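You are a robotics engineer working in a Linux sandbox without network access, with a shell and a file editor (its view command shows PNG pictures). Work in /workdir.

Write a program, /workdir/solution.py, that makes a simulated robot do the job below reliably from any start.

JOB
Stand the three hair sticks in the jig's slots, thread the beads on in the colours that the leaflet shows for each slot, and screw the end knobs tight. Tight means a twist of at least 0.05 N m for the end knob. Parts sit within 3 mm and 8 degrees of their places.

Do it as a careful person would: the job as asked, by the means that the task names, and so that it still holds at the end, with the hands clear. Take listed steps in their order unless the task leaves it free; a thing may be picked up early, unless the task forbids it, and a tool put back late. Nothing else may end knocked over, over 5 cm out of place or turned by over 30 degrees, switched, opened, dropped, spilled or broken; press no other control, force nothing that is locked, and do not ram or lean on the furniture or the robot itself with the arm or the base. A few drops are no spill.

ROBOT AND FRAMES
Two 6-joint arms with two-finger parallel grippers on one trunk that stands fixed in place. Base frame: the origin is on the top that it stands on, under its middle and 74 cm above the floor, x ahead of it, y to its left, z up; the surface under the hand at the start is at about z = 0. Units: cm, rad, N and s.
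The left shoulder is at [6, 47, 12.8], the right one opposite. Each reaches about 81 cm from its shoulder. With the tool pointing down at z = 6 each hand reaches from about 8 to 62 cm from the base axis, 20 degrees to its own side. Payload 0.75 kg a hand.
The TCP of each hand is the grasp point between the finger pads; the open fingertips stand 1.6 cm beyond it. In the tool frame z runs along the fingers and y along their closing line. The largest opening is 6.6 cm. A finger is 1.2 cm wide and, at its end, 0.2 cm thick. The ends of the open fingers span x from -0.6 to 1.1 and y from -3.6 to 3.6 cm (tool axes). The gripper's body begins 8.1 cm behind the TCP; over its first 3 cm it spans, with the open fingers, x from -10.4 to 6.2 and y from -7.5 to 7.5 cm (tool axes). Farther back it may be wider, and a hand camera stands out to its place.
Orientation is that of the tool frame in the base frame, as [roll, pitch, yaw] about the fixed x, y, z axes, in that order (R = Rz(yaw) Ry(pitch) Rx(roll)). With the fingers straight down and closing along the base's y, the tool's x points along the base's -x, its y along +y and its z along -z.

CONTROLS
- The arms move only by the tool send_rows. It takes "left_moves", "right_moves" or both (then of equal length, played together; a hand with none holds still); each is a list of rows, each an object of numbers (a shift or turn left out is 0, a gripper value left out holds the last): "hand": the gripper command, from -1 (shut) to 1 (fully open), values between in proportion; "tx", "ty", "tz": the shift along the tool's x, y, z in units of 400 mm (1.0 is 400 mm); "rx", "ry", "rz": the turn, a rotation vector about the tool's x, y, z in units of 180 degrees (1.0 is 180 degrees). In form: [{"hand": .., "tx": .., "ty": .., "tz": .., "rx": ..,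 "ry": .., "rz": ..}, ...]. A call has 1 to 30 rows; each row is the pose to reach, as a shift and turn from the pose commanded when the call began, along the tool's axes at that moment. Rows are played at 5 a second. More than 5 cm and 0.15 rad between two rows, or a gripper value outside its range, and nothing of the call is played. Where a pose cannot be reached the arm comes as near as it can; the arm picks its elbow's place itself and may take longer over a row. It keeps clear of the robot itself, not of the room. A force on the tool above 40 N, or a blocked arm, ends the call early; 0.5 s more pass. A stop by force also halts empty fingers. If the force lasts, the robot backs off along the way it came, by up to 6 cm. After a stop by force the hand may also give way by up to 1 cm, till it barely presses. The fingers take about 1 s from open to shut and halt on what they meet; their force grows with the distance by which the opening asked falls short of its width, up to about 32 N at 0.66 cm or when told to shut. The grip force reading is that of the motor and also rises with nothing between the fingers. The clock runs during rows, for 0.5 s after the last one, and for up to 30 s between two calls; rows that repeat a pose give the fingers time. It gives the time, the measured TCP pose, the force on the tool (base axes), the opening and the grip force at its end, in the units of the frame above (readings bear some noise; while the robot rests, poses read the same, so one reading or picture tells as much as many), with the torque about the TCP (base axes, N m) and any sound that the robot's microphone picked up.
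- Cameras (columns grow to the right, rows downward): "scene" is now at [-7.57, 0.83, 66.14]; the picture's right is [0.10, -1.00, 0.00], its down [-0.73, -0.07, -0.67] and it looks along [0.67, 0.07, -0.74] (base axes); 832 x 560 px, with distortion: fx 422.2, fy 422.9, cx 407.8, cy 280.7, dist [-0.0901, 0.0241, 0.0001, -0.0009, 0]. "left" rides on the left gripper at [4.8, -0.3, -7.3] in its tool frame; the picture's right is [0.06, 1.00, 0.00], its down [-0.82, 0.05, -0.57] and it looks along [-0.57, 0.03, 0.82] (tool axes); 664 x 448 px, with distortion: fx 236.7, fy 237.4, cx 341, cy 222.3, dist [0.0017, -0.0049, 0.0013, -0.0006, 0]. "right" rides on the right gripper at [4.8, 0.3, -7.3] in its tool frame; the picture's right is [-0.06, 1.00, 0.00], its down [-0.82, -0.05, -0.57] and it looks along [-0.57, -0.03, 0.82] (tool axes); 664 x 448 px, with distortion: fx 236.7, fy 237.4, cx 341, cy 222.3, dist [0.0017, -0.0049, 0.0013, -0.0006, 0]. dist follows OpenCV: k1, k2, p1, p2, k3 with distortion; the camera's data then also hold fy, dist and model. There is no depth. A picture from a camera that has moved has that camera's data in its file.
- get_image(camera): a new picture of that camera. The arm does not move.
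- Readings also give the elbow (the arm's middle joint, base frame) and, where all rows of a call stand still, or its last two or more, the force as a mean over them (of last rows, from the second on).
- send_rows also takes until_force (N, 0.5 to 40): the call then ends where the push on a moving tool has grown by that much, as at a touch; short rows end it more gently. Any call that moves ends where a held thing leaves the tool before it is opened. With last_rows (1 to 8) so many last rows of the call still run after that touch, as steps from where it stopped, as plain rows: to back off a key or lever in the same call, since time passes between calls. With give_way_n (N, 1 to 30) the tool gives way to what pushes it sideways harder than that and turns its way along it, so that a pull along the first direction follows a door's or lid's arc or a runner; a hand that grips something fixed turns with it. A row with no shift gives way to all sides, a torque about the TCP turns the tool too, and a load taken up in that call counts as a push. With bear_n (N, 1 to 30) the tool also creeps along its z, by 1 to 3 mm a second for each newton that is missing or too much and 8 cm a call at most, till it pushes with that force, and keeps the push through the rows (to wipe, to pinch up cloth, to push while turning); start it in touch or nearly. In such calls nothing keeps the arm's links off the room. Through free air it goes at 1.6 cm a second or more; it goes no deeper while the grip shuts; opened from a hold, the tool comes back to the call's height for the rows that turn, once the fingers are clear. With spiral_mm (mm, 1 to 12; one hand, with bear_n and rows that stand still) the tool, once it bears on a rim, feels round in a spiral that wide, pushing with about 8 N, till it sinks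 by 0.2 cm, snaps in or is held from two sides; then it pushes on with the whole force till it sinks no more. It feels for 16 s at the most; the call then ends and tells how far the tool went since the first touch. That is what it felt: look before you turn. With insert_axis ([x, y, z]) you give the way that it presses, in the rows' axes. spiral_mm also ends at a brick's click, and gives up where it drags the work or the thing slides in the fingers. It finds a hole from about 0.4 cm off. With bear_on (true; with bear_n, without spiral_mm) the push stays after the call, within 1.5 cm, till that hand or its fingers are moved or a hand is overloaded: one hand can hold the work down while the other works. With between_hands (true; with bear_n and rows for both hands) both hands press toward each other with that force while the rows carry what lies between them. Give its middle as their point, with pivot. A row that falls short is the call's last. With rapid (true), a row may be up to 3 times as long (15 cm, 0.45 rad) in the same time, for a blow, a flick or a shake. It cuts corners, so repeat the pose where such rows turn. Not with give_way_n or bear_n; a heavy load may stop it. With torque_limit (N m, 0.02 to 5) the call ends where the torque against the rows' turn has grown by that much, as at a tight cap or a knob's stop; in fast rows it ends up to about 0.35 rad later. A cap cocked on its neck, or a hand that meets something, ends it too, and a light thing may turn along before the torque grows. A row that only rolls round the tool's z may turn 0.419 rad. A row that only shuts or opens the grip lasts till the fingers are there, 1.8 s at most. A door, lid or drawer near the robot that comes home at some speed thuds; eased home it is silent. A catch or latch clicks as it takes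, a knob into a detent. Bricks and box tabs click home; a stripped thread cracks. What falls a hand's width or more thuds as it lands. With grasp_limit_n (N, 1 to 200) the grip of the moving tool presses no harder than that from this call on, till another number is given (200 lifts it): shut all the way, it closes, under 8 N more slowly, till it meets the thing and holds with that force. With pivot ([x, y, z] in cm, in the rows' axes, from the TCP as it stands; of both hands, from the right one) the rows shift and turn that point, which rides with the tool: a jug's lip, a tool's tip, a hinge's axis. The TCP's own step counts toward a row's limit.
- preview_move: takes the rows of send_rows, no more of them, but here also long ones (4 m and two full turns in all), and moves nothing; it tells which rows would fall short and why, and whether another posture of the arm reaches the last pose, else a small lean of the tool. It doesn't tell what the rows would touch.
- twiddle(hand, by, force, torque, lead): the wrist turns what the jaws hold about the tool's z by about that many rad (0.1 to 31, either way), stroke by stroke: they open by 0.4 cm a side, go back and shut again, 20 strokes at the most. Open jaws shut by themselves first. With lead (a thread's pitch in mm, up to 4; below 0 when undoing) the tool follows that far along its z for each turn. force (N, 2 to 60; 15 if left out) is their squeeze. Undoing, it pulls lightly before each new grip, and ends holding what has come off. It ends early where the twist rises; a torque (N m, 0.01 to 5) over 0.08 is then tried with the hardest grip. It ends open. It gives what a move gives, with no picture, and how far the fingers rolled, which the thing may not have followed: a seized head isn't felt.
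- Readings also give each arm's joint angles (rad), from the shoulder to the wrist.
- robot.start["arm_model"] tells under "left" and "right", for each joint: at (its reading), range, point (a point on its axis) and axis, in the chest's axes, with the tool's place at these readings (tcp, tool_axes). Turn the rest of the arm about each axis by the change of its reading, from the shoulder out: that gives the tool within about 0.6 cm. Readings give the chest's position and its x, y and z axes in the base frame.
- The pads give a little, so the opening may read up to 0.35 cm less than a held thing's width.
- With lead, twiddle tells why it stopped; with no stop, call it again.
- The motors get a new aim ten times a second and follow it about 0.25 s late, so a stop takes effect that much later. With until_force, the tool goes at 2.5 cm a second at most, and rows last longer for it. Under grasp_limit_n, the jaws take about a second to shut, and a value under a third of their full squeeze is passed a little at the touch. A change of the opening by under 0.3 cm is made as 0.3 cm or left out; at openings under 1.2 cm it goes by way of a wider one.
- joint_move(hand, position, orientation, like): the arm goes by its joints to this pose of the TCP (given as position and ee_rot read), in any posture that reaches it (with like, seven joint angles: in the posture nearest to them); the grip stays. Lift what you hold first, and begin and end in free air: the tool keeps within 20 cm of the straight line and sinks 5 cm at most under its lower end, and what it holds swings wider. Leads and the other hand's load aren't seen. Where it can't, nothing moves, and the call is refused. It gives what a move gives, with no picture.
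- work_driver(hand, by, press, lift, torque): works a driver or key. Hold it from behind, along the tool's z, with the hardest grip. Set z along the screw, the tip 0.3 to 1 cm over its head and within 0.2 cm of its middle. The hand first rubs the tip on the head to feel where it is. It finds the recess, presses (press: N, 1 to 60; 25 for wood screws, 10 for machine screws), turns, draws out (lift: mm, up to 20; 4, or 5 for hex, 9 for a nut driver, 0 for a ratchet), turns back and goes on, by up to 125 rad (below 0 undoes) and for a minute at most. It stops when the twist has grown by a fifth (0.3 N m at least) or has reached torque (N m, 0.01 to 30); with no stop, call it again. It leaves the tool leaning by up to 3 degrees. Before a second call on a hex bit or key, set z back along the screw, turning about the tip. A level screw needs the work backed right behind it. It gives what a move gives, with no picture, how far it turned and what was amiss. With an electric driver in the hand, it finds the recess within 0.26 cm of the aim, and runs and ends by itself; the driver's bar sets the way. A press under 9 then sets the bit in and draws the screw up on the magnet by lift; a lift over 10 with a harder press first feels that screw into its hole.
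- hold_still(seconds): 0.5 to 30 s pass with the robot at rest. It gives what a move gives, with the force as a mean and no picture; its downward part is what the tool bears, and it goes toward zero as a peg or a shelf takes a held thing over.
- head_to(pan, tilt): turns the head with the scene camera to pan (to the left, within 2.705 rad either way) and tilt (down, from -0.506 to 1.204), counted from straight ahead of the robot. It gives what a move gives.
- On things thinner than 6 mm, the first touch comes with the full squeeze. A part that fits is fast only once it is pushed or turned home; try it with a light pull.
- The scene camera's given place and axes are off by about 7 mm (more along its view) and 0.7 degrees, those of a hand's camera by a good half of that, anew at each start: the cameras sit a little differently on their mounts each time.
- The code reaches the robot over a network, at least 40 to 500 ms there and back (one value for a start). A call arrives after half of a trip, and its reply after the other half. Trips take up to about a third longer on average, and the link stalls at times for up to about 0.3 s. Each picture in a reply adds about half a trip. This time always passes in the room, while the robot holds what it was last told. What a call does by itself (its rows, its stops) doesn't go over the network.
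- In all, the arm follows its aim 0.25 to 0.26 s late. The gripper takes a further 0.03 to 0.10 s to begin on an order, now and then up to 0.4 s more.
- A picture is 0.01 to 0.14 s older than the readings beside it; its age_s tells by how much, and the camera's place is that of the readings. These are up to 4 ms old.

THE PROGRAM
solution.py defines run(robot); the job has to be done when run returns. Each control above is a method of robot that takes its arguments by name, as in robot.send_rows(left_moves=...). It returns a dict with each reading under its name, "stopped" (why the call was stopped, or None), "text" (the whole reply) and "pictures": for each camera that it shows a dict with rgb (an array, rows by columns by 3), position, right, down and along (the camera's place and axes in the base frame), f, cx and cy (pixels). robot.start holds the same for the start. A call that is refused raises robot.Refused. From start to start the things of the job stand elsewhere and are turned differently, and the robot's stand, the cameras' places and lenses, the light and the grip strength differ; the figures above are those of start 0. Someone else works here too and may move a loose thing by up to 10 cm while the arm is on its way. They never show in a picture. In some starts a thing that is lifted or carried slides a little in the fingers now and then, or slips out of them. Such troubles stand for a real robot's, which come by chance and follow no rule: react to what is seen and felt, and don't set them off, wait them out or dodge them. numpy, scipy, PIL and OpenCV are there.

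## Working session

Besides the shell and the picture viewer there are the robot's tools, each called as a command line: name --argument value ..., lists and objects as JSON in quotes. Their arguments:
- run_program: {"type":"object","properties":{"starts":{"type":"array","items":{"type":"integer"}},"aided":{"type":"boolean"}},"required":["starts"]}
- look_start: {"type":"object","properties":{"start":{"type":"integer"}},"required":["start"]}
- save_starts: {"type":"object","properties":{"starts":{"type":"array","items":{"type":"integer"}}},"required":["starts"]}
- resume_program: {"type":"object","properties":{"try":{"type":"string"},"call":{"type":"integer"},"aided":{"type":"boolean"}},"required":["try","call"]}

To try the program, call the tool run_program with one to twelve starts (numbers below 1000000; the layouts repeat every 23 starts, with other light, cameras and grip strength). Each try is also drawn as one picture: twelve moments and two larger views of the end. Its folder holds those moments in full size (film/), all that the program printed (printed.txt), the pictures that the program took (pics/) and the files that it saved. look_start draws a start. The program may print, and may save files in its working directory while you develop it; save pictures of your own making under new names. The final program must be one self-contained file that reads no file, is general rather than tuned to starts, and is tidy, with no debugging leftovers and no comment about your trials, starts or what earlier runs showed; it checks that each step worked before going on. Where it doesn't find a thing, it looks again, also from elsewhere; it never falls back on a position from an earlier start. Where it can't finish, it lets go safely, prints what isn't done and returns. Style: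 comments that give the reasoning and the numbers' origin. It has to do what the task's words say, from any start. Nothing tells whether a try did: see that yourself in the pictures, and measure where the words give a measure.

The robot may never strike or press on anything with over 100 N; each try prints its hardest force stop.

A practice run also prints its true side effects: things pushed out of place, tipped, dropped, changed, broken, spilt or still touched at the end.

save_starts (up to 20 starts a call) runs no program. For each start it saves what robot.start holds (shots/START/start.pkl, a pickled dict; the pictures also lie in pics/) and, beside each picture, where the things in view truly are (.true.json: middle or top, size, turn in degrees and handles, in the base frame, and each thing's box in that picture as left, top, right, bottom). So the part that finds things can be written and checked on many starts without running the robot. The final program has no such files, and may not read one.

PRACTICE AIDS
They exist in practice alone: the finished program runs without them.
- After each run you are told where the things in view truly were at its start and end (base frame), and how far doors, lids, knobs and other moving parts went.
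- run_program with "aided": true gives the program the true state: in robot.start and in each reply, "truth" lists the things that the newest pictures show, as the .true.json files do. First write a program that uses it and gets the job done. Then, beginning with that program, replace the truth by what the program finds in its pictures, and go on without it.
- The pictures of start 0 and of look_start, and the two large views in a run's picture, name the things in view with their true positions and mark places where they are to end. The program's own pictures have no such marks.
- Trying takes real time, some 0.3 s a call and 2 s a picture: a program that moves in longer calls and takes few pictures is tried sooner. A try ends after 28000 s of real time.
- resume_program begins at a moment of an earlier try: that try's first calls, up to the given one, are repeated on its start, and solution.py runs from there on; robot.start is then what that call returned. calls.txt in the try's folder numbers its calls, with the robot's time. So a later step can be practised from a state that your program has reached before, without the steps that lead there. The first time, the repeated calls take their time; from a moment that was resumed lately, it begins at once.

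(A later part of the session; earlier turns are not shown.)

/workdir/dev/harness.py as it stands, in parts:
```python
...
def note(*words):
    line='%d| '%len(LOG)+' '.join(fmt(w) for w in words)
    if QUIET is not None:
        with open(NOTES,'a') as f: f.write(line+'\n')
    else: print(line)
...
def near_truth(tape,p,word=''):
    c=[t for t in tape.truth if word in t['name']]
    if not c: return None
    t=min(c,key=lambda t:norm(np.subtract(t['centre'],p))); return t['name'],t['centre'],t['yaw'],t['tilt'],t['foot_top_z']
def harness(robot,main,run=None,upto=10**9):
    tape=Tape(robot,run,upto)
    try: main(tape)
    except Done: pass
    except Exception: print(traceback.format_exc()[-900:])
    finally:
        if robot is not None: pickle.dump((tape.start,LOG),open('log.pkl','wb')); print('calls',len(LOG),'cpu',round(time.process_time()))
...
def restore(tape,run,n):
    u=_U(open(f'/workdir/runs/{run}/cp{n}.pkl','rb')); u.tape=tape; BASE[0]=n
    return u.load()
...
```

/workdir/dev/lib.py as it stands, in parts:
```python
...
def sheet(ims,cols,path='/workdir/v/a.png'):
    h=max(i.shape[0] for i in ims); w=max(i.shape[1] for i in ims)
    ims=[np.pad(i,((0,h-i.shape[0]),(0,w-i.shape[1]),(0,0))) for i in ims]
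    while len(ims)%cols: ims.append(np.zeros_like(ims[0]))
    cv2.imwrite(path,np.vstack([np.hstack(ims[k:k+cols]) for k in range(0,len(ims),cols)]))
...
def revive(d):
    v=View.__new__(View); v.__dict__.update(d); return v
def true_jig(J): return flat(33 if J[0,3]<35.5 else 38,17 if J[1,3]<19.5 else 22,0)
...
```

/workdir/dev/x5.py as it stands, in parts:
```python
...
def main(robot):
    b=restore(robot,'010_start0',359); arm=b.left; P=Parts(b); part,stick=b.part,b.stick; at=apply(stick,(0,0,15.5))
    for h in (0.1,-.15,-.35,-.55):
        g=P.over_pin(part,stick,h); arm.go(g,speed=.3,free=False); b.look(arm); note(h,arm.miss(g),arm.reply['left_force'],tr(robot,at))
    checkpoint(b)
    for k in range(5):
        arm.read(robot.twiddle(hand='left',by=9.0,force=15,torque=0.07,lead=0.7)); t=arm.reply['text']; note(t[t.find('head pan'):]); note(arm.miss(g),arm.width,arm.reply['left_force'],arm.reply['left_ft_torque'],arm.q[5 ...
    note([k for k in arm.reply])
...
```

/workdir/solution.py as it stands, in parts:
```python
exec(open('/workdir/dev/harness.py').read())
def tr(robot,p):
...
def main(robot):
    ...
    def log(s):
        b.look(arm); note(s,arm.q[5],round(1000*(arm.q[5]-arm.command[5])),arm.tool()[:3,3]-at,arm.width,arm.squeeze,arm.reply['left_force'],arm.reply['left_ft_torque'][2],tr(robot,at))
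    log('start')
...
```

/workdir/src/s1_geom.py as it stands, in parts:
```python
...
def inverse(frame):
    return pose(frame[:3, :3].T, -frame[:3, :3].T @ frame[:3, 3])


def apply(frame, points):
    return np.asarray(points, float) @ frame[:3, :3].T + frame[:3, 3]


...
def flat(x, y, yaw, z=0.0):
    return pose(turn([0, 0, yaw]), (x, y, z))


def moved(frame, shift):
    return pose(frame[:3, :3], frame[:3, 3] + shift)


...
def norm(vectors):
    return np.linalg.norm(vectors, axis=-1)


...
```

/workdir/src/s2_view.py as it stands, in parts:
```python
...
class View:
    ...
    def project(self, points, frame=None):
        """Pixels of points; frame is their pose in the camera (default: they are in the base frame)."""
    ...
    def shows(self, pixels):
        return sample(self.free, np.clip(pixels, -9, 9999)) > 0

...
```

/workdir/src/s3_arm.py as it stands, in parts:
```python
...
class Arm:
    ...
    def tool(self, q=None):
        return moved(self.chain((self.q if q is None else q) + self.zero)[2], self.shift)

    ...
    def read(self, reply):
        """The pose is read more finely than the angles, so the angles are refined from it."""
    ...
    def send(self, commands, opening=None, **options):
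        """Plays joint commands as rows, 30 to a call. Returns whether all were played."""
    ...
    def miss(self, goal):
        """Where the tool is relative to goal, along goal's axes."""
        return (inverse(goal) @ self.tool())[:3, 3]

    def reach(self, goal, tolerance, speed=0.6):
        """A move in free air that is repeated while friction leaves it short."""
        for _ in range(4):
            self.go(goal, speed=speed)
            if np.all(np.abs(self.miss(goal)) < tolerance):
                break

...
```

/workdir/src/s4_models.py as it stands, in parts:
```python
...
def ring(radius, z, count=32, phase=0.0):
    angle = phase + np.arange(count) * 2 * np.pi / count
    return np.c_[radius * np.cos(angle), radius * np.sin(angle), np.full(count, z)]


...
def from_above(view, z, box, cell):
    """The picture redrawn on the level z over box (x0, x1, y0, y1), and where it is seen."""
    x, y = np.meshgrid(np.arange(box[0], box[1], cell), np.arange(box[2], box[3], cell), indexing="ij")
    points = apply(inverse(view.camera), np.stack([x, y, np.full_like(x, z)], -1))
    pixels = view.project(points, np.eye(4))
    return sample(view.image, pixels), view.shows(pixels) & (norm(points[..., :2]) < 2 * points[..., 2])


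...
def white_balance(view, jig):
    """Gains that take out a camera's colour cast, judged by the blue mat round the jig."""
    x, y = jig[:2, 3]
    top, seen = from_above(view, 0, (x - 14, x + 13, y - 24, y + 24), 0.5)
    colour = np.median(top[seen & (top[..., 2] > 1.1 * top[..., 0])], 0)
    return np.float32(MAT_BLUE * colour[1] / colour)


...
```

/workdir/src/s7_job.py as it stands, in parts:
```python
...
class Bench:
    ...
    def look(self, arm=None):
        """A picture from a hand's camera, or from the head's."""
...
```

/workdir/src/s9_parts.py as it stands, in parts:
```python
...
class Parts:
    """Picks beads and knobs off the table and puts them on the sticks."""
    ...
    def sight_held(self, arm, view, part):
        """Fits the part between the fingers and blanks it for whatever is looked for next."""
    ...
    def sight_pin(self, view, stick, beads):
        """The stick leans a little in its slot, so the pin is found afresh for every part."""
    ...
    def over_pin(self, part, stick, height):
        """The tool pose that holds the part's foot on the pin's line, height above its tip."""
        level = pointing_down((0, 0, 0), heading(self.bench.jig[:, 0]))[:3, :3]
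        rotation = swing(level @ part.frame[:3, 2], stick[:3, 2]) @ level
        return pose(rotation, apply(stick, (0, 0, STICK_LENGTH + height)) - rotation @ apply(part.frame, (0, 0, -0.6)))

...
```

resume_program --try "011_start0" --call 367 --aided true

```text
start 0: the program ran to its end; ended at 642 s after 133 calls; force stops 0; side effects: hs knob0 is still touched; picture: runs/013_start0/film.png
truly, at the start (base frame, cm): hair stick middle [29.3, 40.2, 8.6], turned -66.0 degrees; green bead middle [36.2, 2.2, 0.6], turned 155.0 degrees; white bead middle [45.8, 31.3, 0.6], turned -161.0 degrees; pink bead middle [44.6, -0.5, 0.6], turned -46.0 degrees; white bead middle [45.9, 35.8, 0.6], turned 124.0 degrees; hair stick middle [33.8, 40.5, 8.6], turned -131.0 degrees; blue bead middle [25.3, 8.1, 0.6], turned -64.0 degrees; yellow bead middle [39.9, -8.3, 0.6], turned -71.0 degrees; blue bead middle [32.2, 32.1, 0.6], turned 19.0 degrees; white bead middle [48.4, -10.3, 0.6], turned -110.0 degrees; hair stick middle [38.8, 40.6, 8.6], turned -21.0 degrees; pink bead middle [44.8, 40.0, 0.6], turned 142.0 degrees; green bead middle [40.5, 14.0, 0.6], turned -53.0 degrees; yellow bead middle [41.8, 9.2, 0.6], turned 57.0 degrees; pink bead middle [28.4, -2.7, 0.6], turned -164.0 degrees; end knob middle [31.8, -1.7, 0.7], turned -160.0 degrees
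truly, at the end (base frame, cm): hair stick middle [33.1, 11.1, 9.0], turned -93.0 degrees; green bead middle [36.3, 2.2, 0.6], turned 161.0 degrees; white bead middle [33.1, 22.5, 13.2], turned -63.0 degrees; pink bead middle [44.6, -0.5, 0.6], turned -46.0 degrees; white bead middle [45.9, 35.8, 0.6], turned 124.0 degrees; hair stick middle [33.5, 40.6, 8.5], turned -124.0 degrees; blue bead middle [25.3, 8.1, 0.6], turned -64.0 degrees; yellow bead middle [39.9, -8.3, 0.6], turned -71.0 degrees; blue bead middle [33.1, 22.4, 14.4], turned 70.0 degrees; white bead middle [48.4, -10.3, 0.6], turned -110.0 degrees; hair stick middle [33.1, 22.6, 9.0], turned -80.0 degrees; pink bead middle [44.8, 40.0, 0.6], turned 142.0 degrees; green bead middle [33.1, 22.6, 12.0], turned -76.0 degrees; yellow bead middle [42.0, 9.1, 0.6], turned 58.0 degrees; pink bead middle [33.2, 22.4, 15.6], turned -156.0 degrees; end knob middle [33.1, 22.4, 16.9], turned -82.0 degrees
calls 133 cpu 2
```

```bash
cd /workdir; cat runs/013_start0/notes.txt
```

```text
1| start 0.78 2 [ 0.03 -0.06  1.41] 1.32 13.10 [1.10 -1.30 8.90] 0.02 [[hair  1.20 -90.00 ] [pink  14.90 -165.00 ] [end k 16.50 -103.00 [33.30 22.40]]]
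3| first -2.79 8 [-0.07 -0.13  1.22] 1.32 13.70 [1.20 0.60 7.10] -0.02 [[hair  1.10 -92.00 ] [pink  14.90 -166.00 ] [end k 16.50 53.00 [33.30 22.30]]]
11| gripped 2.79 0 [-0.    0.03  1.44] 1.25 31.40 [0.30 -0.80 2.30] -0.03 [[hair  1.20 -90.00 ] [pink  15.00 -165.00 ] [end k 16.50 54.00 [33.30 22.50]]]
13| half 0.00 3 [-0.03  0.    1.41] 1.25 32.20 [-1.10 0.80 -0.10] -0.01 [[hair  1.20 -92.00 ] [pink  15.00 -166.00 ] [end k 16.50 -106.00 [33.30 22.40]]]
15| turned -2.80 4 [-0.02 -0.03  1.37] 1.25 32.10 [-3.40 2.10 1.50] 0.03 [[hair  1.20 -93.00 ] [pink  15.00 -167.00 ] [end k 16.50 93.00 [33.30 22.50]]]
22| gripped 2.80 7 [-0.03 -0.01  1.52] 1.27 32.10 [3.80 -3.50 1.20] -0.01 [[hair  1.20 -91.00 ] [pink  15.00 -165.00 ] [end k 16.50 95.00 [33.30 22.50]]]
24| half 0.01 9 [-0.09  0.07  1.53] 1.27 32.00 [2.90 -3.50 0.50] 0.01 [[hair  1.20 -92.00 ] [pink  15.00 -166.00 ] [end k 16.50 -65.00 [33.30 22.50]]]
26| turned -2.79 5 [-0.08  0.1   1.52] 1.27 32.30 [4.10 -3.60 1.00] 0.00 [[hair  1.20 -94.00 ] [pink  15.00 -169.00 ] [end k 16.50 135.00 [33.20 22.60]]]
32| gripped 2.80 6 [-0.04  0.02  1.27] 1.26 31.60 [-0.70 0.80 1.80] 0.04 [[hair  1.20 -92.00 ] [pink  15.00 -167.00 ] [end k 16.40 138.00 [33.20 22.60]]]
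34| half 0.00 4 [0.02 0.06 1.23] 1.26 31.80 [1.40 -1.00 3.10] 0.04 [[hair  1.20 -91.00 ] [pink  14.90 -165.00 ] [end k 16.40 -22.00 [33.40 22.50]]]
36| turned -2.80 2 [0.02 0.1  1.19] 1.26 32.10 [2.10 -1.60 3.40] -0.02 [[hair  1.20 -93.00 ] [pink  15.00 -168.00 ] [end k 16.30 177.00 [33.20 22.60]]]
43| gripped 2.81 3 [ 0.05 -0.09  1.6 ] 1.27 32.20 [1.10 -0.80 -0.40] 0.01 [[hair  1.20 -91.00 ] [pink  15.00 -166.00 ] [end k 16.40 179.00 [33.30 22.60]]]
45| half 0.01 7 [ 0.03 -0.16  1.7 ] 1.26 32.10 [1.30 -0.70 0.00] 0.02 [[hair  1.30 -91.00 ] [pink  15.10 -165.00 ] [end k 16.40 18.00 [33.50 22.20]]]
47| turned -2.79 7 [ 0.09 -0.21  1.77] 1.27 31.80 [2.20 -3.00 0.20] 0.02 [[hair  1.40 -93.00 ] [pink  15.20 -168.00 ] [end k 16.50 -142.00 [33.30 22.40]]]
54| gripped 2.80 -1 [-0.01 -0.02  1.62] 1.27 32.30 [0.00 1.30 -0.10] -0.02 [[hair  1.20 -90.00 ] [pink  15.00 -164.00 ] [end k 16.30 -139.00 [33.30 22.50]]]
56| half 0.01 14 [-0.01 -0.08  1.68] 1.27 31.30 [1.20 -0.80 -0.50] 0.04 [[hair  1.30 -91.00 ] [pink  15.10 -166.00 ] [end k 16.40 62.00 [33.40 22.30]]]
58| turned -2.79 5 [ 0.05 -0.14  1.75] 1.27 32.00 [2.20 -4.30 -0.20] 0.02 [[hair  1.40 -92.00 ] [pink  15.20 -167.00 ] [end k 16.40 -99.00 [33.30 22.40]]]
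65| gripped 2.80 2 [-0.02 -0.02  1.65] 1.29 31.60 [0.90 -0.20 0.00] 0.04 [[hair  1.20 -89.00 ] [pink  15.00 -164.00 ] [end k 16.30 -96.00 [33.30 22.50]]]
67| half 0.01 7 [-0.08 -0.06  1.69] 1.29 31.90 [0.20 -1.40 0.20] 0.04 [[hair  1.30 -92.00 ] [pink  15.10 -166.00 ] [end k 16.30 104.00 [33.30 22.40]]]
69| turned -2.79 8 [-0.09 -0.04  1.76] 1.29 31.90 [0.20 -0.90 0.70] 0.03 [[hair  1.40 -95.00 ] [pink  15.20 -170.00 ] [end k 16.40 -56.00 [33.20 22.40]]]
78| gripped 2.80 7 [-0.   -0.03  1.41] 1.27 31.80 [-3.90 3.10 0.70] 0.04 [[hair  1.20 -90.00 ] [pink  15.00 -165.00 ] [end k 16.20 -52.00 [33.30 22.50]]]
79| STOPPED send_rows stopped in row 6 (left hand): the torque grew by the amount asked; the commanded pose is now the measured one
80| half 1.90 0 [-0.11 -0.17  1.39] 1.27 32.10 [-0.30 0.30 0.20] 0.01 [[hair  1.20 -94.00 ] [pink  14.90 -170.00 ] [end k 16.10 -103.00 [33.30 22.40]]]
81| turned 1.90 0 [-0.11 -0.17  1.39] 1.27 32.10 [-0.30 0.30 0.20] 0.01 [[hair  1.20 -94.00 ] [pink  14.90 -170.00 ] [end k 16.10 -103.00 [33.30 22.40]]]
81| checkpoint 448
83| step 1.85 14 [-0.11 -0.16  1.39] 1.27 32.00 [0.30 0.10 2.90] 0.05 [[hair  1.20 -97.00 ] [pink  14.90 -173.00 ] [end k 16.10 -105.00 [33.30 22.40]]]
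85| step 1.79 12 [-0.13 -0.17  1.39] 1.27 31.90 [-0.10 -1.00 2.10] 0.05 [[hair  1.20 -99.00 ] [pink  14.90 -175.00 ] [end k 16.10 -109.00 [33.30 22.40]]]
87| step 1.73 15 [-0.16 -0.19  1.39] 1.27 32.00 [-1.90 0.20 1.00] 0.09 [[hair  1.20 -100.00 ] [pink  14.90 -177.00 ] [end k 16.10 -112.00 [33.30 22.40]]]
89| step 1.68 20 [-0.22 -0.13  1.39] 1.27 31.30 [-3.00 0.90 0.00] 0.08 [[hair  1.20 -101.00 ] [pink  14.90 -178.00 ] [end k 16.10 -115.00 [33.20 22.40]]]
91| step 1.61 16 [-0.24 -0.14  1.39] 1.27 31.90 [-1.50 0.40 0.70] 0.09 [[hair  1.20 -102.00 ] [pink  14.90 180.00 ] [end k 16.10 -118.00 [33.20 22.40]]]
93| step 1.55 16 [-0.26 -0.17  1.39] 1.27 32.40 [-1.30 0.10 1.00] 0.09 [[hair  1.20 -102.00 ] [pink  14.90 179.00 ] [end k 16.10 -122.00 [33.20 22.30]]]
95| step 1.50 20 [-0.27 -0.17  1.39] 1.27 32.40 [-1.70 0.20 1.80] 0.10 [[hair  1.20 -103.00 ] [pink  14.90 178.00 ] [end k 16.10 -125.00 [33.10 22.30]]]
97| step 1.43 16 [-0.28 -0.18  1.38] 1.27 32.00 [-1.40 -0.20 1.10] 0.10 [[hair  1.20 -103.00 ] [pink  14.90 177.00 ] [end k 16.10 -127.00 [33.10 22.30]]]
99| step 1.37 18 [-0.28 -0.18  1.38] 1.26 32.20 [-3.10 1.20 0.50] 0.12 [[hair  1.20 -104.00 ] [pink  14.90 176.00 ] [end k 16.10 -130.00 [33.10 22.30]]]
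101| step 1.32 27 [-0.27 -0.17  1.38] 1.27 31.70 [-0.40 -0.60 3.60] 0.13 [[hair  1.20 -104.00 ] [pink  14.90 175.00 ] [end k 16.10 -131.00 [33.10 22.30]]]
103| undo 1.36 6 [-0.27 -0.16  1.38] 1.27 31.80 [-1.60 -0.10 1.40] 0.03 [[hair  1.20 -101.00 ] [pink  14.90 177.00 ] [end k 16.10 -128.00 [33.10 22.30]]]
105| undo 1.42 0 [-0.27 -0.16  1.39] 1.27 31.90 [-2.30 1.60 -0.30] 0.05 [[hair  1.20 -98.00 ] [pink  14.90 -180.00 ] [end k 16.10 -125.00 [33.10 22.30]]]
107| undo 1.48 -1 [-0.25 -0.16  1.39] 1.26 31.80 [-2.60 1.70 0.10] 0.00 [[hair  1.20 -94.00 ] [pink  14.90 -176.00 ] [end k 16.10 -122.00 [33.10 22.30]]]
109| undo 1.53 -3 [-0.23 -0.14  1.4 ] 1.26 31.80 [-1.80 1.90 0.60] 0.00 [[hair  1.20 -91.00 ] [pink  15.00 -173.00 ] [end k 16.20 -119.00 [33.20 22.30]]]
111| undo 1.60 1 [-0.21 -0.14  1.4 ] 1.26 31.90 [0.40 -0.20 0.60] -0.01 [[hair  1.20 -87.00 ] [pink  15.00 -169.00 ] [end k 16.20 -115.00 [33.20 22.40]]]
113| undo 1.65 -5 [-0.2  -0.13  1.4 ] 1.26 32.40 [-0.40 0.50 0.40] -0.02 [[hair  1.20 -84.00 ] [pink  15.00 -166.00 ] [end k 16.20 -112.00 [33.20 22.40]]]
115| undo 1.71 -8 [-0.2  -0.13  1.4 ] 1.26 32.10 [-1.30 1.20 0.20] -0.05 [[hair  1.20 -81.00 ] [pink  15.00 -163.00 ] [end k 16.20 -109.00 [33.20 22.40]]]
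117| undo 1.77 -12 [-0.2  -0.13  1.4 ] 1.26 31.70 [-2.20 0.70 -0.20] -0.09 [[hair  1.20 -79.00 ] [pink  15.00 -160.00 ] [end k 16.20 -106.00 [33.20 22.40]]]
119| undo 1.83 -6 [-0.25 -0.16  1.4 ] 1.27 31.30 [-0.40 0.00 1.20] -0.06 [[hair  1.20 -77.00 ] [pink  15.00 -158.00 ] [end k 16.20 -104.00 [33.10 22.40]]]
121| undo 1.88 -14 [-0.26 -0.17  1.39] 1.27 31.70 [-1.90 0.60 0.50] -0.12 [[hair  1.20 -77.00 ] [pink  15.00 -157.00 ] [end k 16.20 -102.00 [33.10 22.40]]]
123| undo 1.95 -10 [-0.26 -0.17  1.39] 1.27 31.70 [-1.60 1.30 0.10] -0.10 [[hair  1.20 -77.00 ] [pink  15.00 -157.00 ] [end k 16.20 -99.00 [33.10 22.40]]]
125| undo 2.01 -4 [-0.26 -0.18  1.4 ] 1.27 32.10 [-2.90 1.60 0.50] -0.09 [[hair  1.20 -77.00 ] [pink  15.00 -156.00 ] [end k 16.20 -96.00 [33.10 22.40]]]
127| undo 2.07 -7 [-0.26 -0.18  1.4 ] 1.27 31.60 [-0.80 0.70 -1.00] -0.07 [[hair  1.20 -78.00 ] [pink  15.00 -156.00 ] [end k 16.20 -92.00 [33.10 22.40]]]
129| undo 2.13 -7 [-0.26 -0.18  1.4 ] 1.27 31.90 [-0.90 0.90 -0.60] -0.09 [[hair  1.20 -78.00 ] [pink  15.00 -156.00 ] [end k 16.20 -89.00 [33.10 22.40]]]
131| undo 2.19 -5 [-0.25 -0.17  1.4 ] 1.27 32.40 [0.10 1.00 0.30] -0.06 [[hair  1.20 -79.00 ] [pink  15.00 -156.00 ] [end k 16.20 -85.00 [33.10 22.40]]]
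133| undo 2.25 -6 [-0.23 -0.16  1.4 ] 1.27 32.00 [-1.20 1.10 -0.20] -0.07 [[hair  1.20 -80.00 ] [pink  15.00 -156.00 ] [end k 16.20 -82.00 [33.10 22.40]]]
```

```bash
cd /workdir; cat > dev/x7.py <<'EOF'
exec(open('/workdir/dev/harness.py').read())
def tr(robot,p):
    return [(t['name'][:5],t['foot_top_z'][0],t['yaw'],t['centre'][:2] if 'stick' not in t['name'] else '') for t in robot.truth if norm(np.subtract(t['centre'],p)[:2])<1.4 and (t['centre'][2]>15 or 'stick' in t['name'])]
def roll(arm,to,step=.3,hold=1,**o):
    n=int(abs(to-arm.command[5])/step)+1
    return arm.send([np.r_[arm.command[:5],a] for a in list(np.linspace(arm.command[5],to,n+1)[1:])+[to]*hold],**o)
def main(robot):
    b=restore(robot,'010_start0',359); arm=b.left; P=Parts(b); part,stick=b.part,b.stick; at=apply(stick,(0,0,15.5))
    def log(s):
        b.look(arm); note(s,arm.q[5],arm.tool()[:3,3]-at,arm.reply['left_force'],arm.reply['left_ft_torque'][2],tr(robot,at))
    for dx,dy in ((0,0),(.15,0),(-.15,0),(0,.2),(.25,0),(-.25,0),(0,-.3)):
        arm.go(P.over_pin(part,stick,4.2),speed=1); arm.reach(P.over_pin(part,stick,3.2),.15)
        view=b.look(arm); P.sight_held(arm,view,part); stick=P.sight_pin(view,b.jig@flat(0,SLOTS[0],0,1.2),4)
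        G=lambda h:moved(P.over_pin(part,stick,h),(dx,dy,0))
        arm.go(G(1.5),speed=.6); arm.reach(G(.45),(.06,.06,.2),.4); note('TRY',dx,dy,arm.miss(G(.45)))
        arm.go(G(-.4),speed=.25,free=False); log('pressed'); q5=arm.command[5]
        done=roll(arm,-2.8,.25,torque_limit=.04); log('turned')
        roll(arm,-2.8+0,.25); T=arm.tool(); arm.go(moved(T,UP),speed=.4,free=False); log('lifted')
        foot=[t[1] for t in tr(robot,at) if 'hair' in t[0]]
        if foot and foot[0]>1.6:
            arm.go(moved(T,.2*UP),speed=.4,free=False); roll(arm,q5+.5,.25,torque_limit=.04); log('undone'); arm.go(moved(arm.tool(),1.2*UP),speed=.4,free=False); log('pulled')
            foot=[t[1] for t in tr(robot,at) if 'hair' in t[0]]
            if foot and foot[0]>1.6: break
def run(robot): harness(robot,main)
EOF
cp dev/x7.py solution.py
```

```text
(no output)
```

resume_program --try "010_start0" --call 359 --aided true

```text
start 0: the program ran to its end; ended at 541 s after 48 calls; force stops 0; side effects: hs knob0 is still touched; picture: runs/014_start0/film.png
truly, at the start (base frame, cm): hair stick middle [29.3, 40.2, 8.6], turned -66.0 degrees; green bead middle [36.2, 2.2, 0.6], turned 155.0 degrees; white bead middle [45.8, 31.3, 0.6], turned -161.0 degrees; pink bead middle [44.6, -0.5, 0.6], turned -46.0 degrees; white bead middle [45.9, 35.8, 0.6], turned 124.0 degrees; hair stick middle [33.8, 40.5, 8.6], turned -131.0 degrees; blue bead middle [25.3, 8.1, 0.6], turned -64.0 degrees; yellow bead middle [39.9, -8.3, 0.6], turned -71.0 degrees; blue bead middle [32.2, 32.1, 0.6], turned 19.0 degrees; white bead middle [48.4, -10.3, 0.6], turned -110.0 degrees; hair stick middle [38.8, 40.6, 8.6], turned -21.0 degrees; pink bead middle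 [44.8, 40.0, 0.6], turned 142.0 degrees; green bead middle [40.5, 14.0, 0.6], turned -53.0 degrees; yellow bead middle [41.8, 9.2, 0.6], turned 57.0 degrees; pink bead middle [28.4, -2.7, 0.6], turned -164.0 degrees; end knob middle [31.8, -1.7, 0.7], turned -160.0 degrees
truly, at the end (base frame, cm): hair stick middle [33.1, 11.1, 9.0], turned -93.0 degrees; green bead middle [36.3, 2.2, 0.6], turned 161.0 degrees; white bead middle [33.1, 22.7, 13.2], turned -88.0 degrees; pink bead middle [44.6, -0.5, 0.6], turned -46.0 degrees; white bead middle [45.9, 35.8, 0.6], turned 124.0 degrees; hair stick middle [33.5, 40.6, 8.5], turned -124.0 degrees; blue bead middle [25.3, 8.1, 0.6], turned -64.0 degrees; yellow bead middle [39.9, -8.3, 0.6], turned -71.0 degrees; blue bead middle [33.1, 22.6, 14.4], turned 48.0 degrees; white bead middle [48.4, -10.3, 0.6], turned -110.0 degrees; hair stick middle [33.1, 22.7, 9.0], turned -90.0 degrees; pink bead middle [44.8, 40.0, 0.6], turned 142.0 degrees; green bead middle [33.1, 22.7, 12.0], turned -118.0 degrees; yellow bead middle [42.0, 9.1, 0.6], turned 58.0 degrees; pink bead middle [33.2, 22.6, 15.6], turned 149.0 degrees; end knob middle [33.2, 22.5, 18.4], turned 51.0 degrees
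Traceback (most recent call last):
  File "<string>", line 49, in harness
  File "solution.py", line 12, in main
    arm.go(P.over_pin(part,stick,4.2),speed=1); arm.reach(P.over_pin(part,stick,3.2),.15)
    ~~~~~~^^^^^^^^^^^^^^^^^^^^^^^^^^^^^^^^^^^^
  File "/workdir/src/s3_arm.py", line 157, in go
    raise Trouble(f"the {self.side} hand cannot reach {goal[:3, 3].round(1)}")
<run_path>.Trouble: the left hand cannot reach [33.5 22.5 22.5]

calls 48 cpu 1
```

```bash
cd /workdir; cat runs/014_start0/notes.txt
```

```text
3| held 0.94 80 [-0.03  0.01  1.05] [ 0.03 -0.   -0.  ] [-0.02 -0.01 -1.  ]
3| pin 1.00 25 [ 0.34 -0.31 15.49] [ 0.02 -0.02  1.  ]
5| TRY 0 0 [-0.03 -0.01  0.17]
7| pressed 0.77 [ 0.02 -0.06  1.57] [3.60 -2.40 6.00] -0.02 [[hair  1.20 -91.00 ] [pink  14.90 -163.00 [33.20 22.50]] [end k 16.50 -103.00 [33.30 22.40]]]
9| turned -2.79 [-0.12  0.01  1.51] [-0.70 0.50 1.00] 0.04 [[hair  1.20 -93.00 ] [pink  15.00 -164.00 [33.20 22.50]] [end k 16.50 52.00 [33.30 22.40]]]
12| lifted -2.79 [-0.16  0.04  2.61] [1.10 -1.10 -3.10] -0.03 [[blue  14.90 60.00 [33.10 22.50]] [hair  2.30 -93.00 ] [pink  16.10 -164.00 [33.10 22.50]] [end k 17.60 52.00 [33.20 22.40]]]
15| undone 1.28 [-0.04  0.03  1.52] [0.60 -1.30 2.80] -0.02 [[hair  1.20 -88.00 ] [pink  15.00 -159.00 [33.10 22.50]] [end k 16.60 -75.00 [33.30 22.50]]]
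17| pulled 1.28 [-0.08  0.09  2.9 ] [0.40 -0.50 -2.10] 0.01 [[hair  1.20 -88.00 ] [pink  15.00 -160.00 [33.10 22.50]] [end k 18.00 -75.00 [33.20 22.50]]]
20| held 0.94 79 [-0.06  0.01  1.07] [-0.04  0.    0.02] [ 0.   -0.02 -1.  ]
20| pin 0.96 24 [ 0.19 -0.27 15.5 ] [ 0.01 -0.02  1.  ]
24| TRY 0.15 0 [-0.02  0.    0.01]
26| pressed 0.76 [ 0.11 -0.02  1.46] [-0.20 0.40 7.20] 0.02 [[hair  1.20 -90.00 ] [pink  14.90 -163.00 [33.30 22.40]] [end k 16.50 -104.00 [33.40 22.40]]]
28| turned -2.80 [-0.02 -0.    1.3 ] [-0.30 0.50 4.40] 0.05 [[hair  1.20 -91.00 ] [pink  14.90 -164.00 [33.30 22.40]] [end k 16.50 52.00 [33.40 22.40]]]
31| lifted -2.80 [-0.03  0.07  2.39] [-0.10 0.90 -2.90] -0.01 [[blue  14.80 42.00 [33.30 22.60]] [hair  2.20 -91.00 ] [pink  16.00 -164.00 [33.30 22.50]] [end k 17.60 52.00 [33.40 22.50]]]
34| undone 1.26 [-0.01 -0.    1.3 ] [-0.80 0.40 2.60] 0.00 [[hair  1.20 -88.00 ] [pink  15.00 -162.00 [33.20 22.40]] [end k 16.60 -76.00 [33.30 22.40]]]
36| pulled 1.26 [ 0.06 -0.09  2.54] [0.00 -0.10 -2.40] 0.00 [[hair  1.20 -88.00 ] [pink  15.00 -162.00 [33.20 22.40]] [end k 17.80 -76.00 [33.40 22.30]]]
39| held 0.86 73 [-0.11  0.01  0.98] [-0.05  0.   -0.09] [-0.01 -0.01 -1.  ]
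39| pin 1.00 25 [ 0.24 -0.29 15.5 ] [ 0.01 -0.02  1.  ]
41| TRY -0.15 0 [-0.01  0.02  0.13]
43| pressed 0.78 [-0.26 -0.03  1.35] [0.60 -0.60 7.30] 0.01 [[hair  1.20 -89.00 ] [pink  14.90 -163.00 [33.30 22.40]] [end k 16.60 -104.00 [33.00 22.40]]]
45| turned -2.80 [-0.19  0.1   1.13] [0.30 0.40 5.40] 0.01 [[hair  1.20 -90.00 ] [pink  15.00 -167.00 [32.80 22.70]] [end k 16.50 53.00 [33.30 22.50]]]
48| lifted -2.80 [-0.2  0.1  2.2] [0.20 0.20 -3.40] 0.01 [[hair  1.20 -90.00 ] [pink  15.00 149.00 [33.20 22.60]] [end k 17.70 51.00 [33.20 22.50]]]
```

```bash
cd /workdir; cat > dev/x8.py <<'EOF'
exec(open('/workdir/dev/x7.py').read())
def main(robot):
    b=restore(robot,'013_start0',448); arm=b.left; P=Parts(b); part,stick=b.part,b.stick; at=apply(stick,(0,0,15.5))
    def log(s):
        t=arm.reply['text']; b.look(arm); note(s,arm.q[5],arm.width,arm.reply['left_ft_torque'][2],tr(robot,at),t[t.find('head pan')+30:][:80])
    for lim in (.06,.06,.08,.08,.1,.1,.13):
        roll(arm,arm.command[5]+.25,.1); log('back')
        roll(arm,arm.command[5]-1.2,.05,torque_limit=lim); log(lim)
    for k in range(5):
        roll(arm,arm.command[5]-.3,.05); log('force')
def run(robot): harness(robot,main)
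EOF
cp dev/x8.py solution.py
```

```text
(no output)
```

resume_program --try "013_start0" --call 448 --aided true

```text
start 0: the program ran to its end; ended at 658 s after 38 calls; force stops 0; side effects: hs knob0 is still touched; picture: runs/015_start0/film.png
truly, at the start (base frame, cm): hair stick middle [29.3, 40.2, 8.6], turned -66.0 degrees; green bead middle [36.2, 2.2, 0.6], turned 155.0 degrees; white bead middle [45.8, 31.3, 0.6], turned -161.0 degrees; pink bead middle [44.6, -0.5, 0.6], turned -46.0 degrees; white bead middle [45.9, 35.8, 0.6], turned 124.0 degrees; hair stick middle [33.8, 40.5, 8.6], turned -131.0 degrees; blue bead middle [25.3, 8.1, 0.6], turned -64.0 degrees; yellow bead middle [39.9, -8.3, 0.6], turned -71.0 degrees; blue bead middle [32.2, 32.1, 0.6], turned 19.0 degrees; white bead middle [48.4, -10.3, 0.6], turned -110.0 degrees; hair stick middle [38.8, 40.6, 8.6], turned -21.0 degrees; pink bead middle [44.8, 40.0, 0.6], turned 142.0 degrees; green bead middle [40.5, 14.0, 0.6], turned -53.0 degrees; yellow bead middle [41.8, 9.2, 0.6], turned 57.0 degrees; pink bead middle [28.4, -2.7, 0.6], turned -164.0 degrees; end knob middle [31.8, -1.7, 0.7], turned -160.0 degrees
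truly, at the end (base frame, cm): hair stick middle [33.1, 11.1, 9.0], turned -93.0 degrees; green bead middle [36.3, 2.2, 0.6], turned 161.0 degrees; white bead middle [33.5, 22.2, 13.2], turned -78.0 degrees; pink bead middle [44.6, -0.5, 0.6], turned -46.0 degrees; white bead middle [45.9, 35.8, 0.6], turned 124.0 degrees; hair stick middle [33.5, 40.6, 8.5], turned -124.0 degrees; blue bead middle [25.3, 8.1, 0.6], turned -64.0 degrees; yellow bead middle [39.9, -8.3, 0.6], turned -71.0 degrees; blue bead middle [33.5, 22.1, 14.4], turned 53.0 degrees; white bead middle [48.4, -10.3, 0.6], turned -110.0 degrees; hair stick middle [33.2, 22.5, 9.0], turned -91.0 degrees; pink bead middle [44.8, 40.0, 0.6], turned 142.0 degrees; green bead middle [33.4, 22.3, 12.0], turned -89.0 degrees; yellow bead middle [42.0, 9.1, 0.6], turned 58.0 degrees; pink bead middle [33.6, 22.0, 15.5], turned -175.0 degrees; end knob middle [33.6, 22.0, 16.9], turned -129.0 degrees
calls 38 cpu 1
```

```bash
cd /workdir; grep -v '^stopped\|STOPPED' runs/015_start0/notes.txt
```

```text
2| back 2.14 1.27 -0.05 [[hair  1.20 -82.00 ] [pink  14.90 -157.00 [33.30 22.40]] [end k 16.10 -89.00 [33.30 22.40]]] 
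4| 0.06 1.77 1.27 0.04 [[hair  1.20 -99.00 ] [pink  14.90 -175.00 [33.30 22.40]] [end k 16.10 -110.00 [33.20 22.40]]] 
6| back 2.01 1.27 -0.03 [[hair  1.20 -85.00 ] [pink  14.90 -161.00 [33.20 22.40]] [end k 16.10 -96.00 [33.20 22.40]]] 
8| 0.06 1.74 1.27 0.05 [[hair  1.20 -99.00 ] [pink  14.90 -176.00 [33.20 22.40]] [end k 16.10 -112.00 [33.20 22.40]]] 
10| back 1.98 1.27 0.00 [[hair  1.20 -85.00 ] [pink  14.90 -162.00 [33.20 22.40]] [end k 16.10 -98.00 [33.20 22.40]]] 
12| 0.08 1.60 1.27 0.08 [[hair  1.20 -101.00 ] [pink  14.90 -179.00 [33.20 22.30]] [end k 16.10 -119.00 [33.20 22.30]]] 
14| back 1.84 1.27 -0.02 [[hair  1.20 -87.00 ] [pink  14.90 -165.00 [33.20 22.40]] [end k 16.10 -105.00 [33.20 22.30]]] 
16| 0.08 1.58 1.27 0.05 [[hair  1.20 -101.00 ] [pink  14.90 -179.00 [33.20 22.30]] [end k 16.10 -120.00 [33.20 22.30]]] 
18| back 1.81 1.27 0.02 [[hair  1.20 -87.00 ] [pink  14.90 -166.00 [33.20 22.40]] [end k 16.10 -106.00 [33.20 22.30]]] 
20| 0.10 1.46 1.27 0.10 [[hair  1.20 -102.00 ] [pink  14.90 178.00 [33.20 22.30]] [end k 16.10 -126.00 [33.10 22.30]]] 
22| back 1.70 1.27 -0.02 [[hair  1.20 -88.00 ] [pink  14.90 -168.00 [33.20 22.40]] [end k 16.10 -112.00 [33.10 22.30]]] 
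24| 0.10 1.42 1.27 0.07 [[hair  1.20 -103.00 ] [pink  14.90 177.00 [33.20 22.30]] [end k 16.10 -128.00 [33.10 22.30]]] 
26| back 1.66 1.27 -0.02 [[hair  1.20 -89.00 ] [pink  14.90 -169.00 [33.20 22.40]] [end k 16.10 -114.00 [33.10 22.30]]] 
28| 0.13 0.89 1.29 0.11 [[hair  1.20 -104.00 ] [pink  14.90 173.00 [33.10 22.30]] [end k 16.10 -137.00 [33.10 22.30]]] 
30| force 0.59 1.26 0.07 [[hair  1.20 -101.00 ] [pink  14.90 174.00 [33.20 22.30]] [end k 16.10 -140.00 [33.20 22.30]]] 
32| force 0.31 0.00 -0.02 [[hair  1.10 -90.00 ] [pink  14.90 -175.00 [33.70 22.10]] [end k 16.10 -129.00 [33.70 22.10]]] 
34| force 0.02 0.00 0.01 [[hair  1.10 -90.00 ] [pink  14.90 -175.00 [33.60 22.10]] [end k 16.10 -129.00 [33.60 22.00]]] 
36| force -0.28 0.00 0.05 [[hair  1.10 -90.00 ] [pink  14.90 -175.00 [33.60 22.10]] [end k 16.10 -129.00 [33.60 22.00]]] 
38| force -0.58 0.00 0.06 [[hair  1.10 -91.00 ] [pink  14.90 -175.00 [33.60 22.00]] [end k 16.10 -129.00 [33.60 22.00]]] 
```

```bash
cd /workdir; cat dev/f5.py | head -30; python - <<'EOF'
exec(open('/workdir/dev/lib.py').read())
D=pickle.load(open('v/cal2.pkl','rb'))
for s,d in D.items(): print(s,{k:(len(v) if hasattr(v,'__len__') else v) for k,v in d.items()})
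d=D[1]; print(d['truth'][:2] if isinstance(d['truth'],list) else d['truth']); print(d['left'][0].keys())
EOF
ls runs/006_start1 runs/007_start1
```

```text
exec(open('/workdir/dev/lib.py').read())
def pic(run,n,cam):
    p=json.load(open(f'runs/{run}/pics/{n:03d}_{cam}.json')); p['rgb']=cv2.imread(f'runs/{run}/pics/{n:03d}_{cam}.png')[...,::-1].copy(); return View(p)
names='bx by tx ty tl c0 c1 cr pr t0 tr t1 tt'.split()
g=np.array([.15,.4,.06,.12,1.,9.2,10.1,.65,.17,14.7,.19,15.3,.09])
def pieces(g):
    bx,by,tx,ty,tl,c0,c1,cr,pr,t0,tr,t1,tt=g
    return [lathe((tr,t0),(tr,t1),(tt,15.5)),lathe((pr,c1),(pr,t0)),lathe((cr,c0),(cr,c1)),np.vstack([rectangle(tx,ty,0),rectangle(bx,by,tl),rectangle(bx,by,c0)])],[(ring(cr,c1),2)]
def init(v,tip,col,top,yaw,d0):
    P=[(0,0,0),(0,0,10.1),(0,0,15.5)]
    def fr(z): return pose(swing(UP,z[3:6]),z[:3])
    z0=np.r_[v.ray(tip)*d0[0],unit(v.ray(top)*d0[1]-v.ray(tip)*d0[0])]
    s=least_squares(lambda z:np.r_[(v.project(P,fr(z))-[tip,col,top]).ravel(),(norm(z[3:])-1)],z0); F=fr(s.x)
    e=inverse(F)[:3,3]; return F@flat(0,0,heading(e)+yaw)
if __name__=='__main__':
  S=[]
  for n in(12,15,52):
    v=pic('005_start0',n,'left'); S.append((v,init(v,(353.5,141.5),(340,209),(317,355),.4,(18,5)),True))
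  v=pic('005_start0',48,'right'); S.append((v,init(v,(331.5,70.5),(348.5,181),(357,237),0.,(25,20)),False))
  ims=[]
  for v,F,h in S:
    e=solid_edges(*pieces(g),held=True); f=Fit(e,[(v,np.eye(4))],F,[.2,.2,.2,.02,.02,.3],(3,2,1.5,1.5),pivot=F@pose(position=(0,0,10)))
    print(f.support,f.count,f.frame[:3,3],heading(inverse(f.frame)[:3,3]))
    c=v.project([0,0,8],f.frame)
    ims.append(draw(v,[e(v,f.frame)[1]],5,(300,130,375,370) if h else (310,60,385,250),.7))
  sheet(ims,4)
1 {'scene': 6, 'J': 4, 'truth': 16, 'left': 12, 'leftcal': 3, 'right': 5, 'rightcal': 3}
2 {'scene': 6, 'J': 4, 'truth': 16, 'left': 12, 'leftcal': 3, 'right': 5, 'rightcal': 3}
4 {'scene': 6, 'J': 4, 'truth': 16, 'left': 12, 'leftcal': 3, 'right': 5, 'rightcal': 3}
7 {'scene': 6, 'J': 4, 'truth': 16, 'left': 12, 'leftcal': 3, 'right': 5, 'rightcal': 3}
9 {'scene': 6, 'J': 4, 'truth': 16, 'left': 12, 'leftcal': 3, 'right': 5, 'rightcal': 3}
10 {'scene': 6, 'J': 4, 'truth': 16, 'left': 12, 'leftcal': 3, 'right': 5, 'rightcal': 3}
11 {'scene': 6, 'J': 4, 'truth': 16, 'left': 12, 'leftcal': 3, 'right': 5, 'rightcal': 3}
{('yellow bead', 38.5, -1.7, 0.6), ('hair stick', 38.2, 40.5, 8.6), ('pink bead', 26.9, -4.0, 0.6), ('blue bead', 24.1, 27.7, 0.6), ('yellow bead', 13.8, 35.1, 0.6), ('hair stick', 33.3, 40.6, 8.6), ('white bead', 45.5, 40.6, 0.6), ('pink bead', 18.9, 29.5, 0.6), ('end knob', 46.6, 8.8, 0.7), ('blue bead', 24.1, 16.4, 0.6), ('hair stick', 28.7, 40.4, 8.6), ('green bead', 29.7, -8.6, 0.6), ('green bead', 43.4, 13.1, 0.6), ('pink bead', 34.3, 47.1, 0.6), ('white bead', 34.3, 33.4, 0.6), ('white bead', 33.8, -7.1, 0.6)}
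dict_keys(['image', 'focal', 'centre', 'distortion', 'camera', 'free', 'q'])
runs/006_start1:
calls.txt
film
film.png
log.pkl
pics
printed.txt
solution.py

runs/007_start1:
calls.txt
film
film.png
pics
printed.txt
solution.py
```

```bash
cd /workdir; cat > dev/g5.py <<'EOF'
exec(open('/workdir/dev/lib.py').read())
D=pickle.load(open('v/cal2.pkl','rb'))
rows=[]; pat={}
for s,d in D.items():
    M=d['J']@inverse(true_jig(d['J']))
    for cam in ('left','scene'):
        V=[revive(v) for v in (d[cam] if cam=='left' else [d[cam]])]
        g=np.median([white_balance(v,d['J']) for v in V[:6]],0)
        for v in V:
            v.image=v.image*g
            for name,x,y,z in d['truth']:
                if z>1: continue
                p=apply(M,(x,y,1.0)); u=v.project(p); dist=norm(v.camera[:3,3]-p); el=(v.camera[2,3]-1)/dist
                if not v.shows(v.project(p+ring(1.3,0,8))).all() or (cam=='left' and (dist>42 or el<.7)): continue
                im,seen=from_above(v,1.0,(p[0]-2.4,p[0]+2.4,p[1]-2.4,p[1]+2.4),.15)
                k=name.split()[0]; pat.setdefault((cam,k),[]).append(im[:32,:32])
                yy,xx=np.mgrid[:32,:32]; r=np.hypot(yy-16,xx-16)*.15
                c=np.median(im[:32,:32][(r>.3)&(r<.6)],0); b=np.median(im[:32,:32][(r>1.5)&(r<2.2)],0)
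                rows.append((cam,k,c,b))
L=lambda c:np.array([np.log((c[0]+8)/(c[1]+8)),np.log((c[2]+8)/(c[1]+8)),np.log(c.mean()+8)])
for cam in('left','scene'):
  for k in('white','pink','yellow','end','green','blue'):
    a=np.array([L(c) for m,n,c,b in rows if n==k and m==cam]); e=np.array([L(c)[2]-L(b)[2] for m,n,c,b in rows if n==k and m==cam])
    print(cam,k,len(a),np.percentile(a,[5,50,95],axis=0).T.ravel(),np.percentile(e,[5,50,95]))
ims=[]
for key,P in sorted(pat.items()):
    idx=np.linspace(0,len(P)-1,20).astype(int)
    ims+=[cv2.resize(np.clip(P[i],0,255).astype(np.uint8)[...,::-1].copy(),None,fx=2,fy=2) for i in idx]
sheet(ims,20)
EOF
python dev/g5.py
```

```text
left white 102 [-0.04  0.01  0.05 -0.11 -0.05  0.03  5.18  5.45  5.57] [0.33 0.61 0.77]
left pink 94 [0.37 0.61 0.75 0.17 0.22 0.26 4.86 5.13 5.39] [0.11 0.27 0.41]
left yellow 37 [ 0.02  0.13  0.2  -1.16 -0.81 -0.54  4.98  5.22  5.36] [-0.05  0.25  0.44]
left end 47 [ 0.21  0.27  0.31 -1.04 -0.85 -0.54  4.62  4.79  4.94] [-0.22 -0.    0.25]
left green 84 [-0.79 -0.63 -0.44 -0.62 -0.54 -0.38  4.28  4.65  5.11] [-0.31 -0.12  0.06]
left blue 69 [-0.54 -0.43 -0.29  0.44  0.51  0.58  4.48  4.74  5.02] [-0.12 -0.01  0.13]
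scene white 21 [-0.01  0.02  0.08 -0.11 -0.06 -0.02  5.13  5.42  5.52] [0.24 0.62 0.76]
scene pink 21 [0.41 0.59 0.66 0.11 0.18 0.23 4.83 5.05 5.26] [-0.15  0.24  0.39]
scene yellow 14 [ 0.08  0.16  0.22 -0.91 -0.81 -0.56  4.82  5.11  5.3 ] [-0.17  0.19  0.4 ]
scene end 7 [ 0.2   0.25  0.3  -0.68 -0.58 -0.44  4.59  4.76  4.82] [-0.12  0.01  0.11]
scene green 14 [-0.69 -0.55 -0.5  -0.57 -0.49 -0.38  4.44  4.64  4.85] [-0.23 -0.14  0.07]
scene blue 14 [-0.43 -0.36 -0.26  0.4   0.47  0.51  4.34  4.66  4.88] [-0.55 -0.06  0.06]
```

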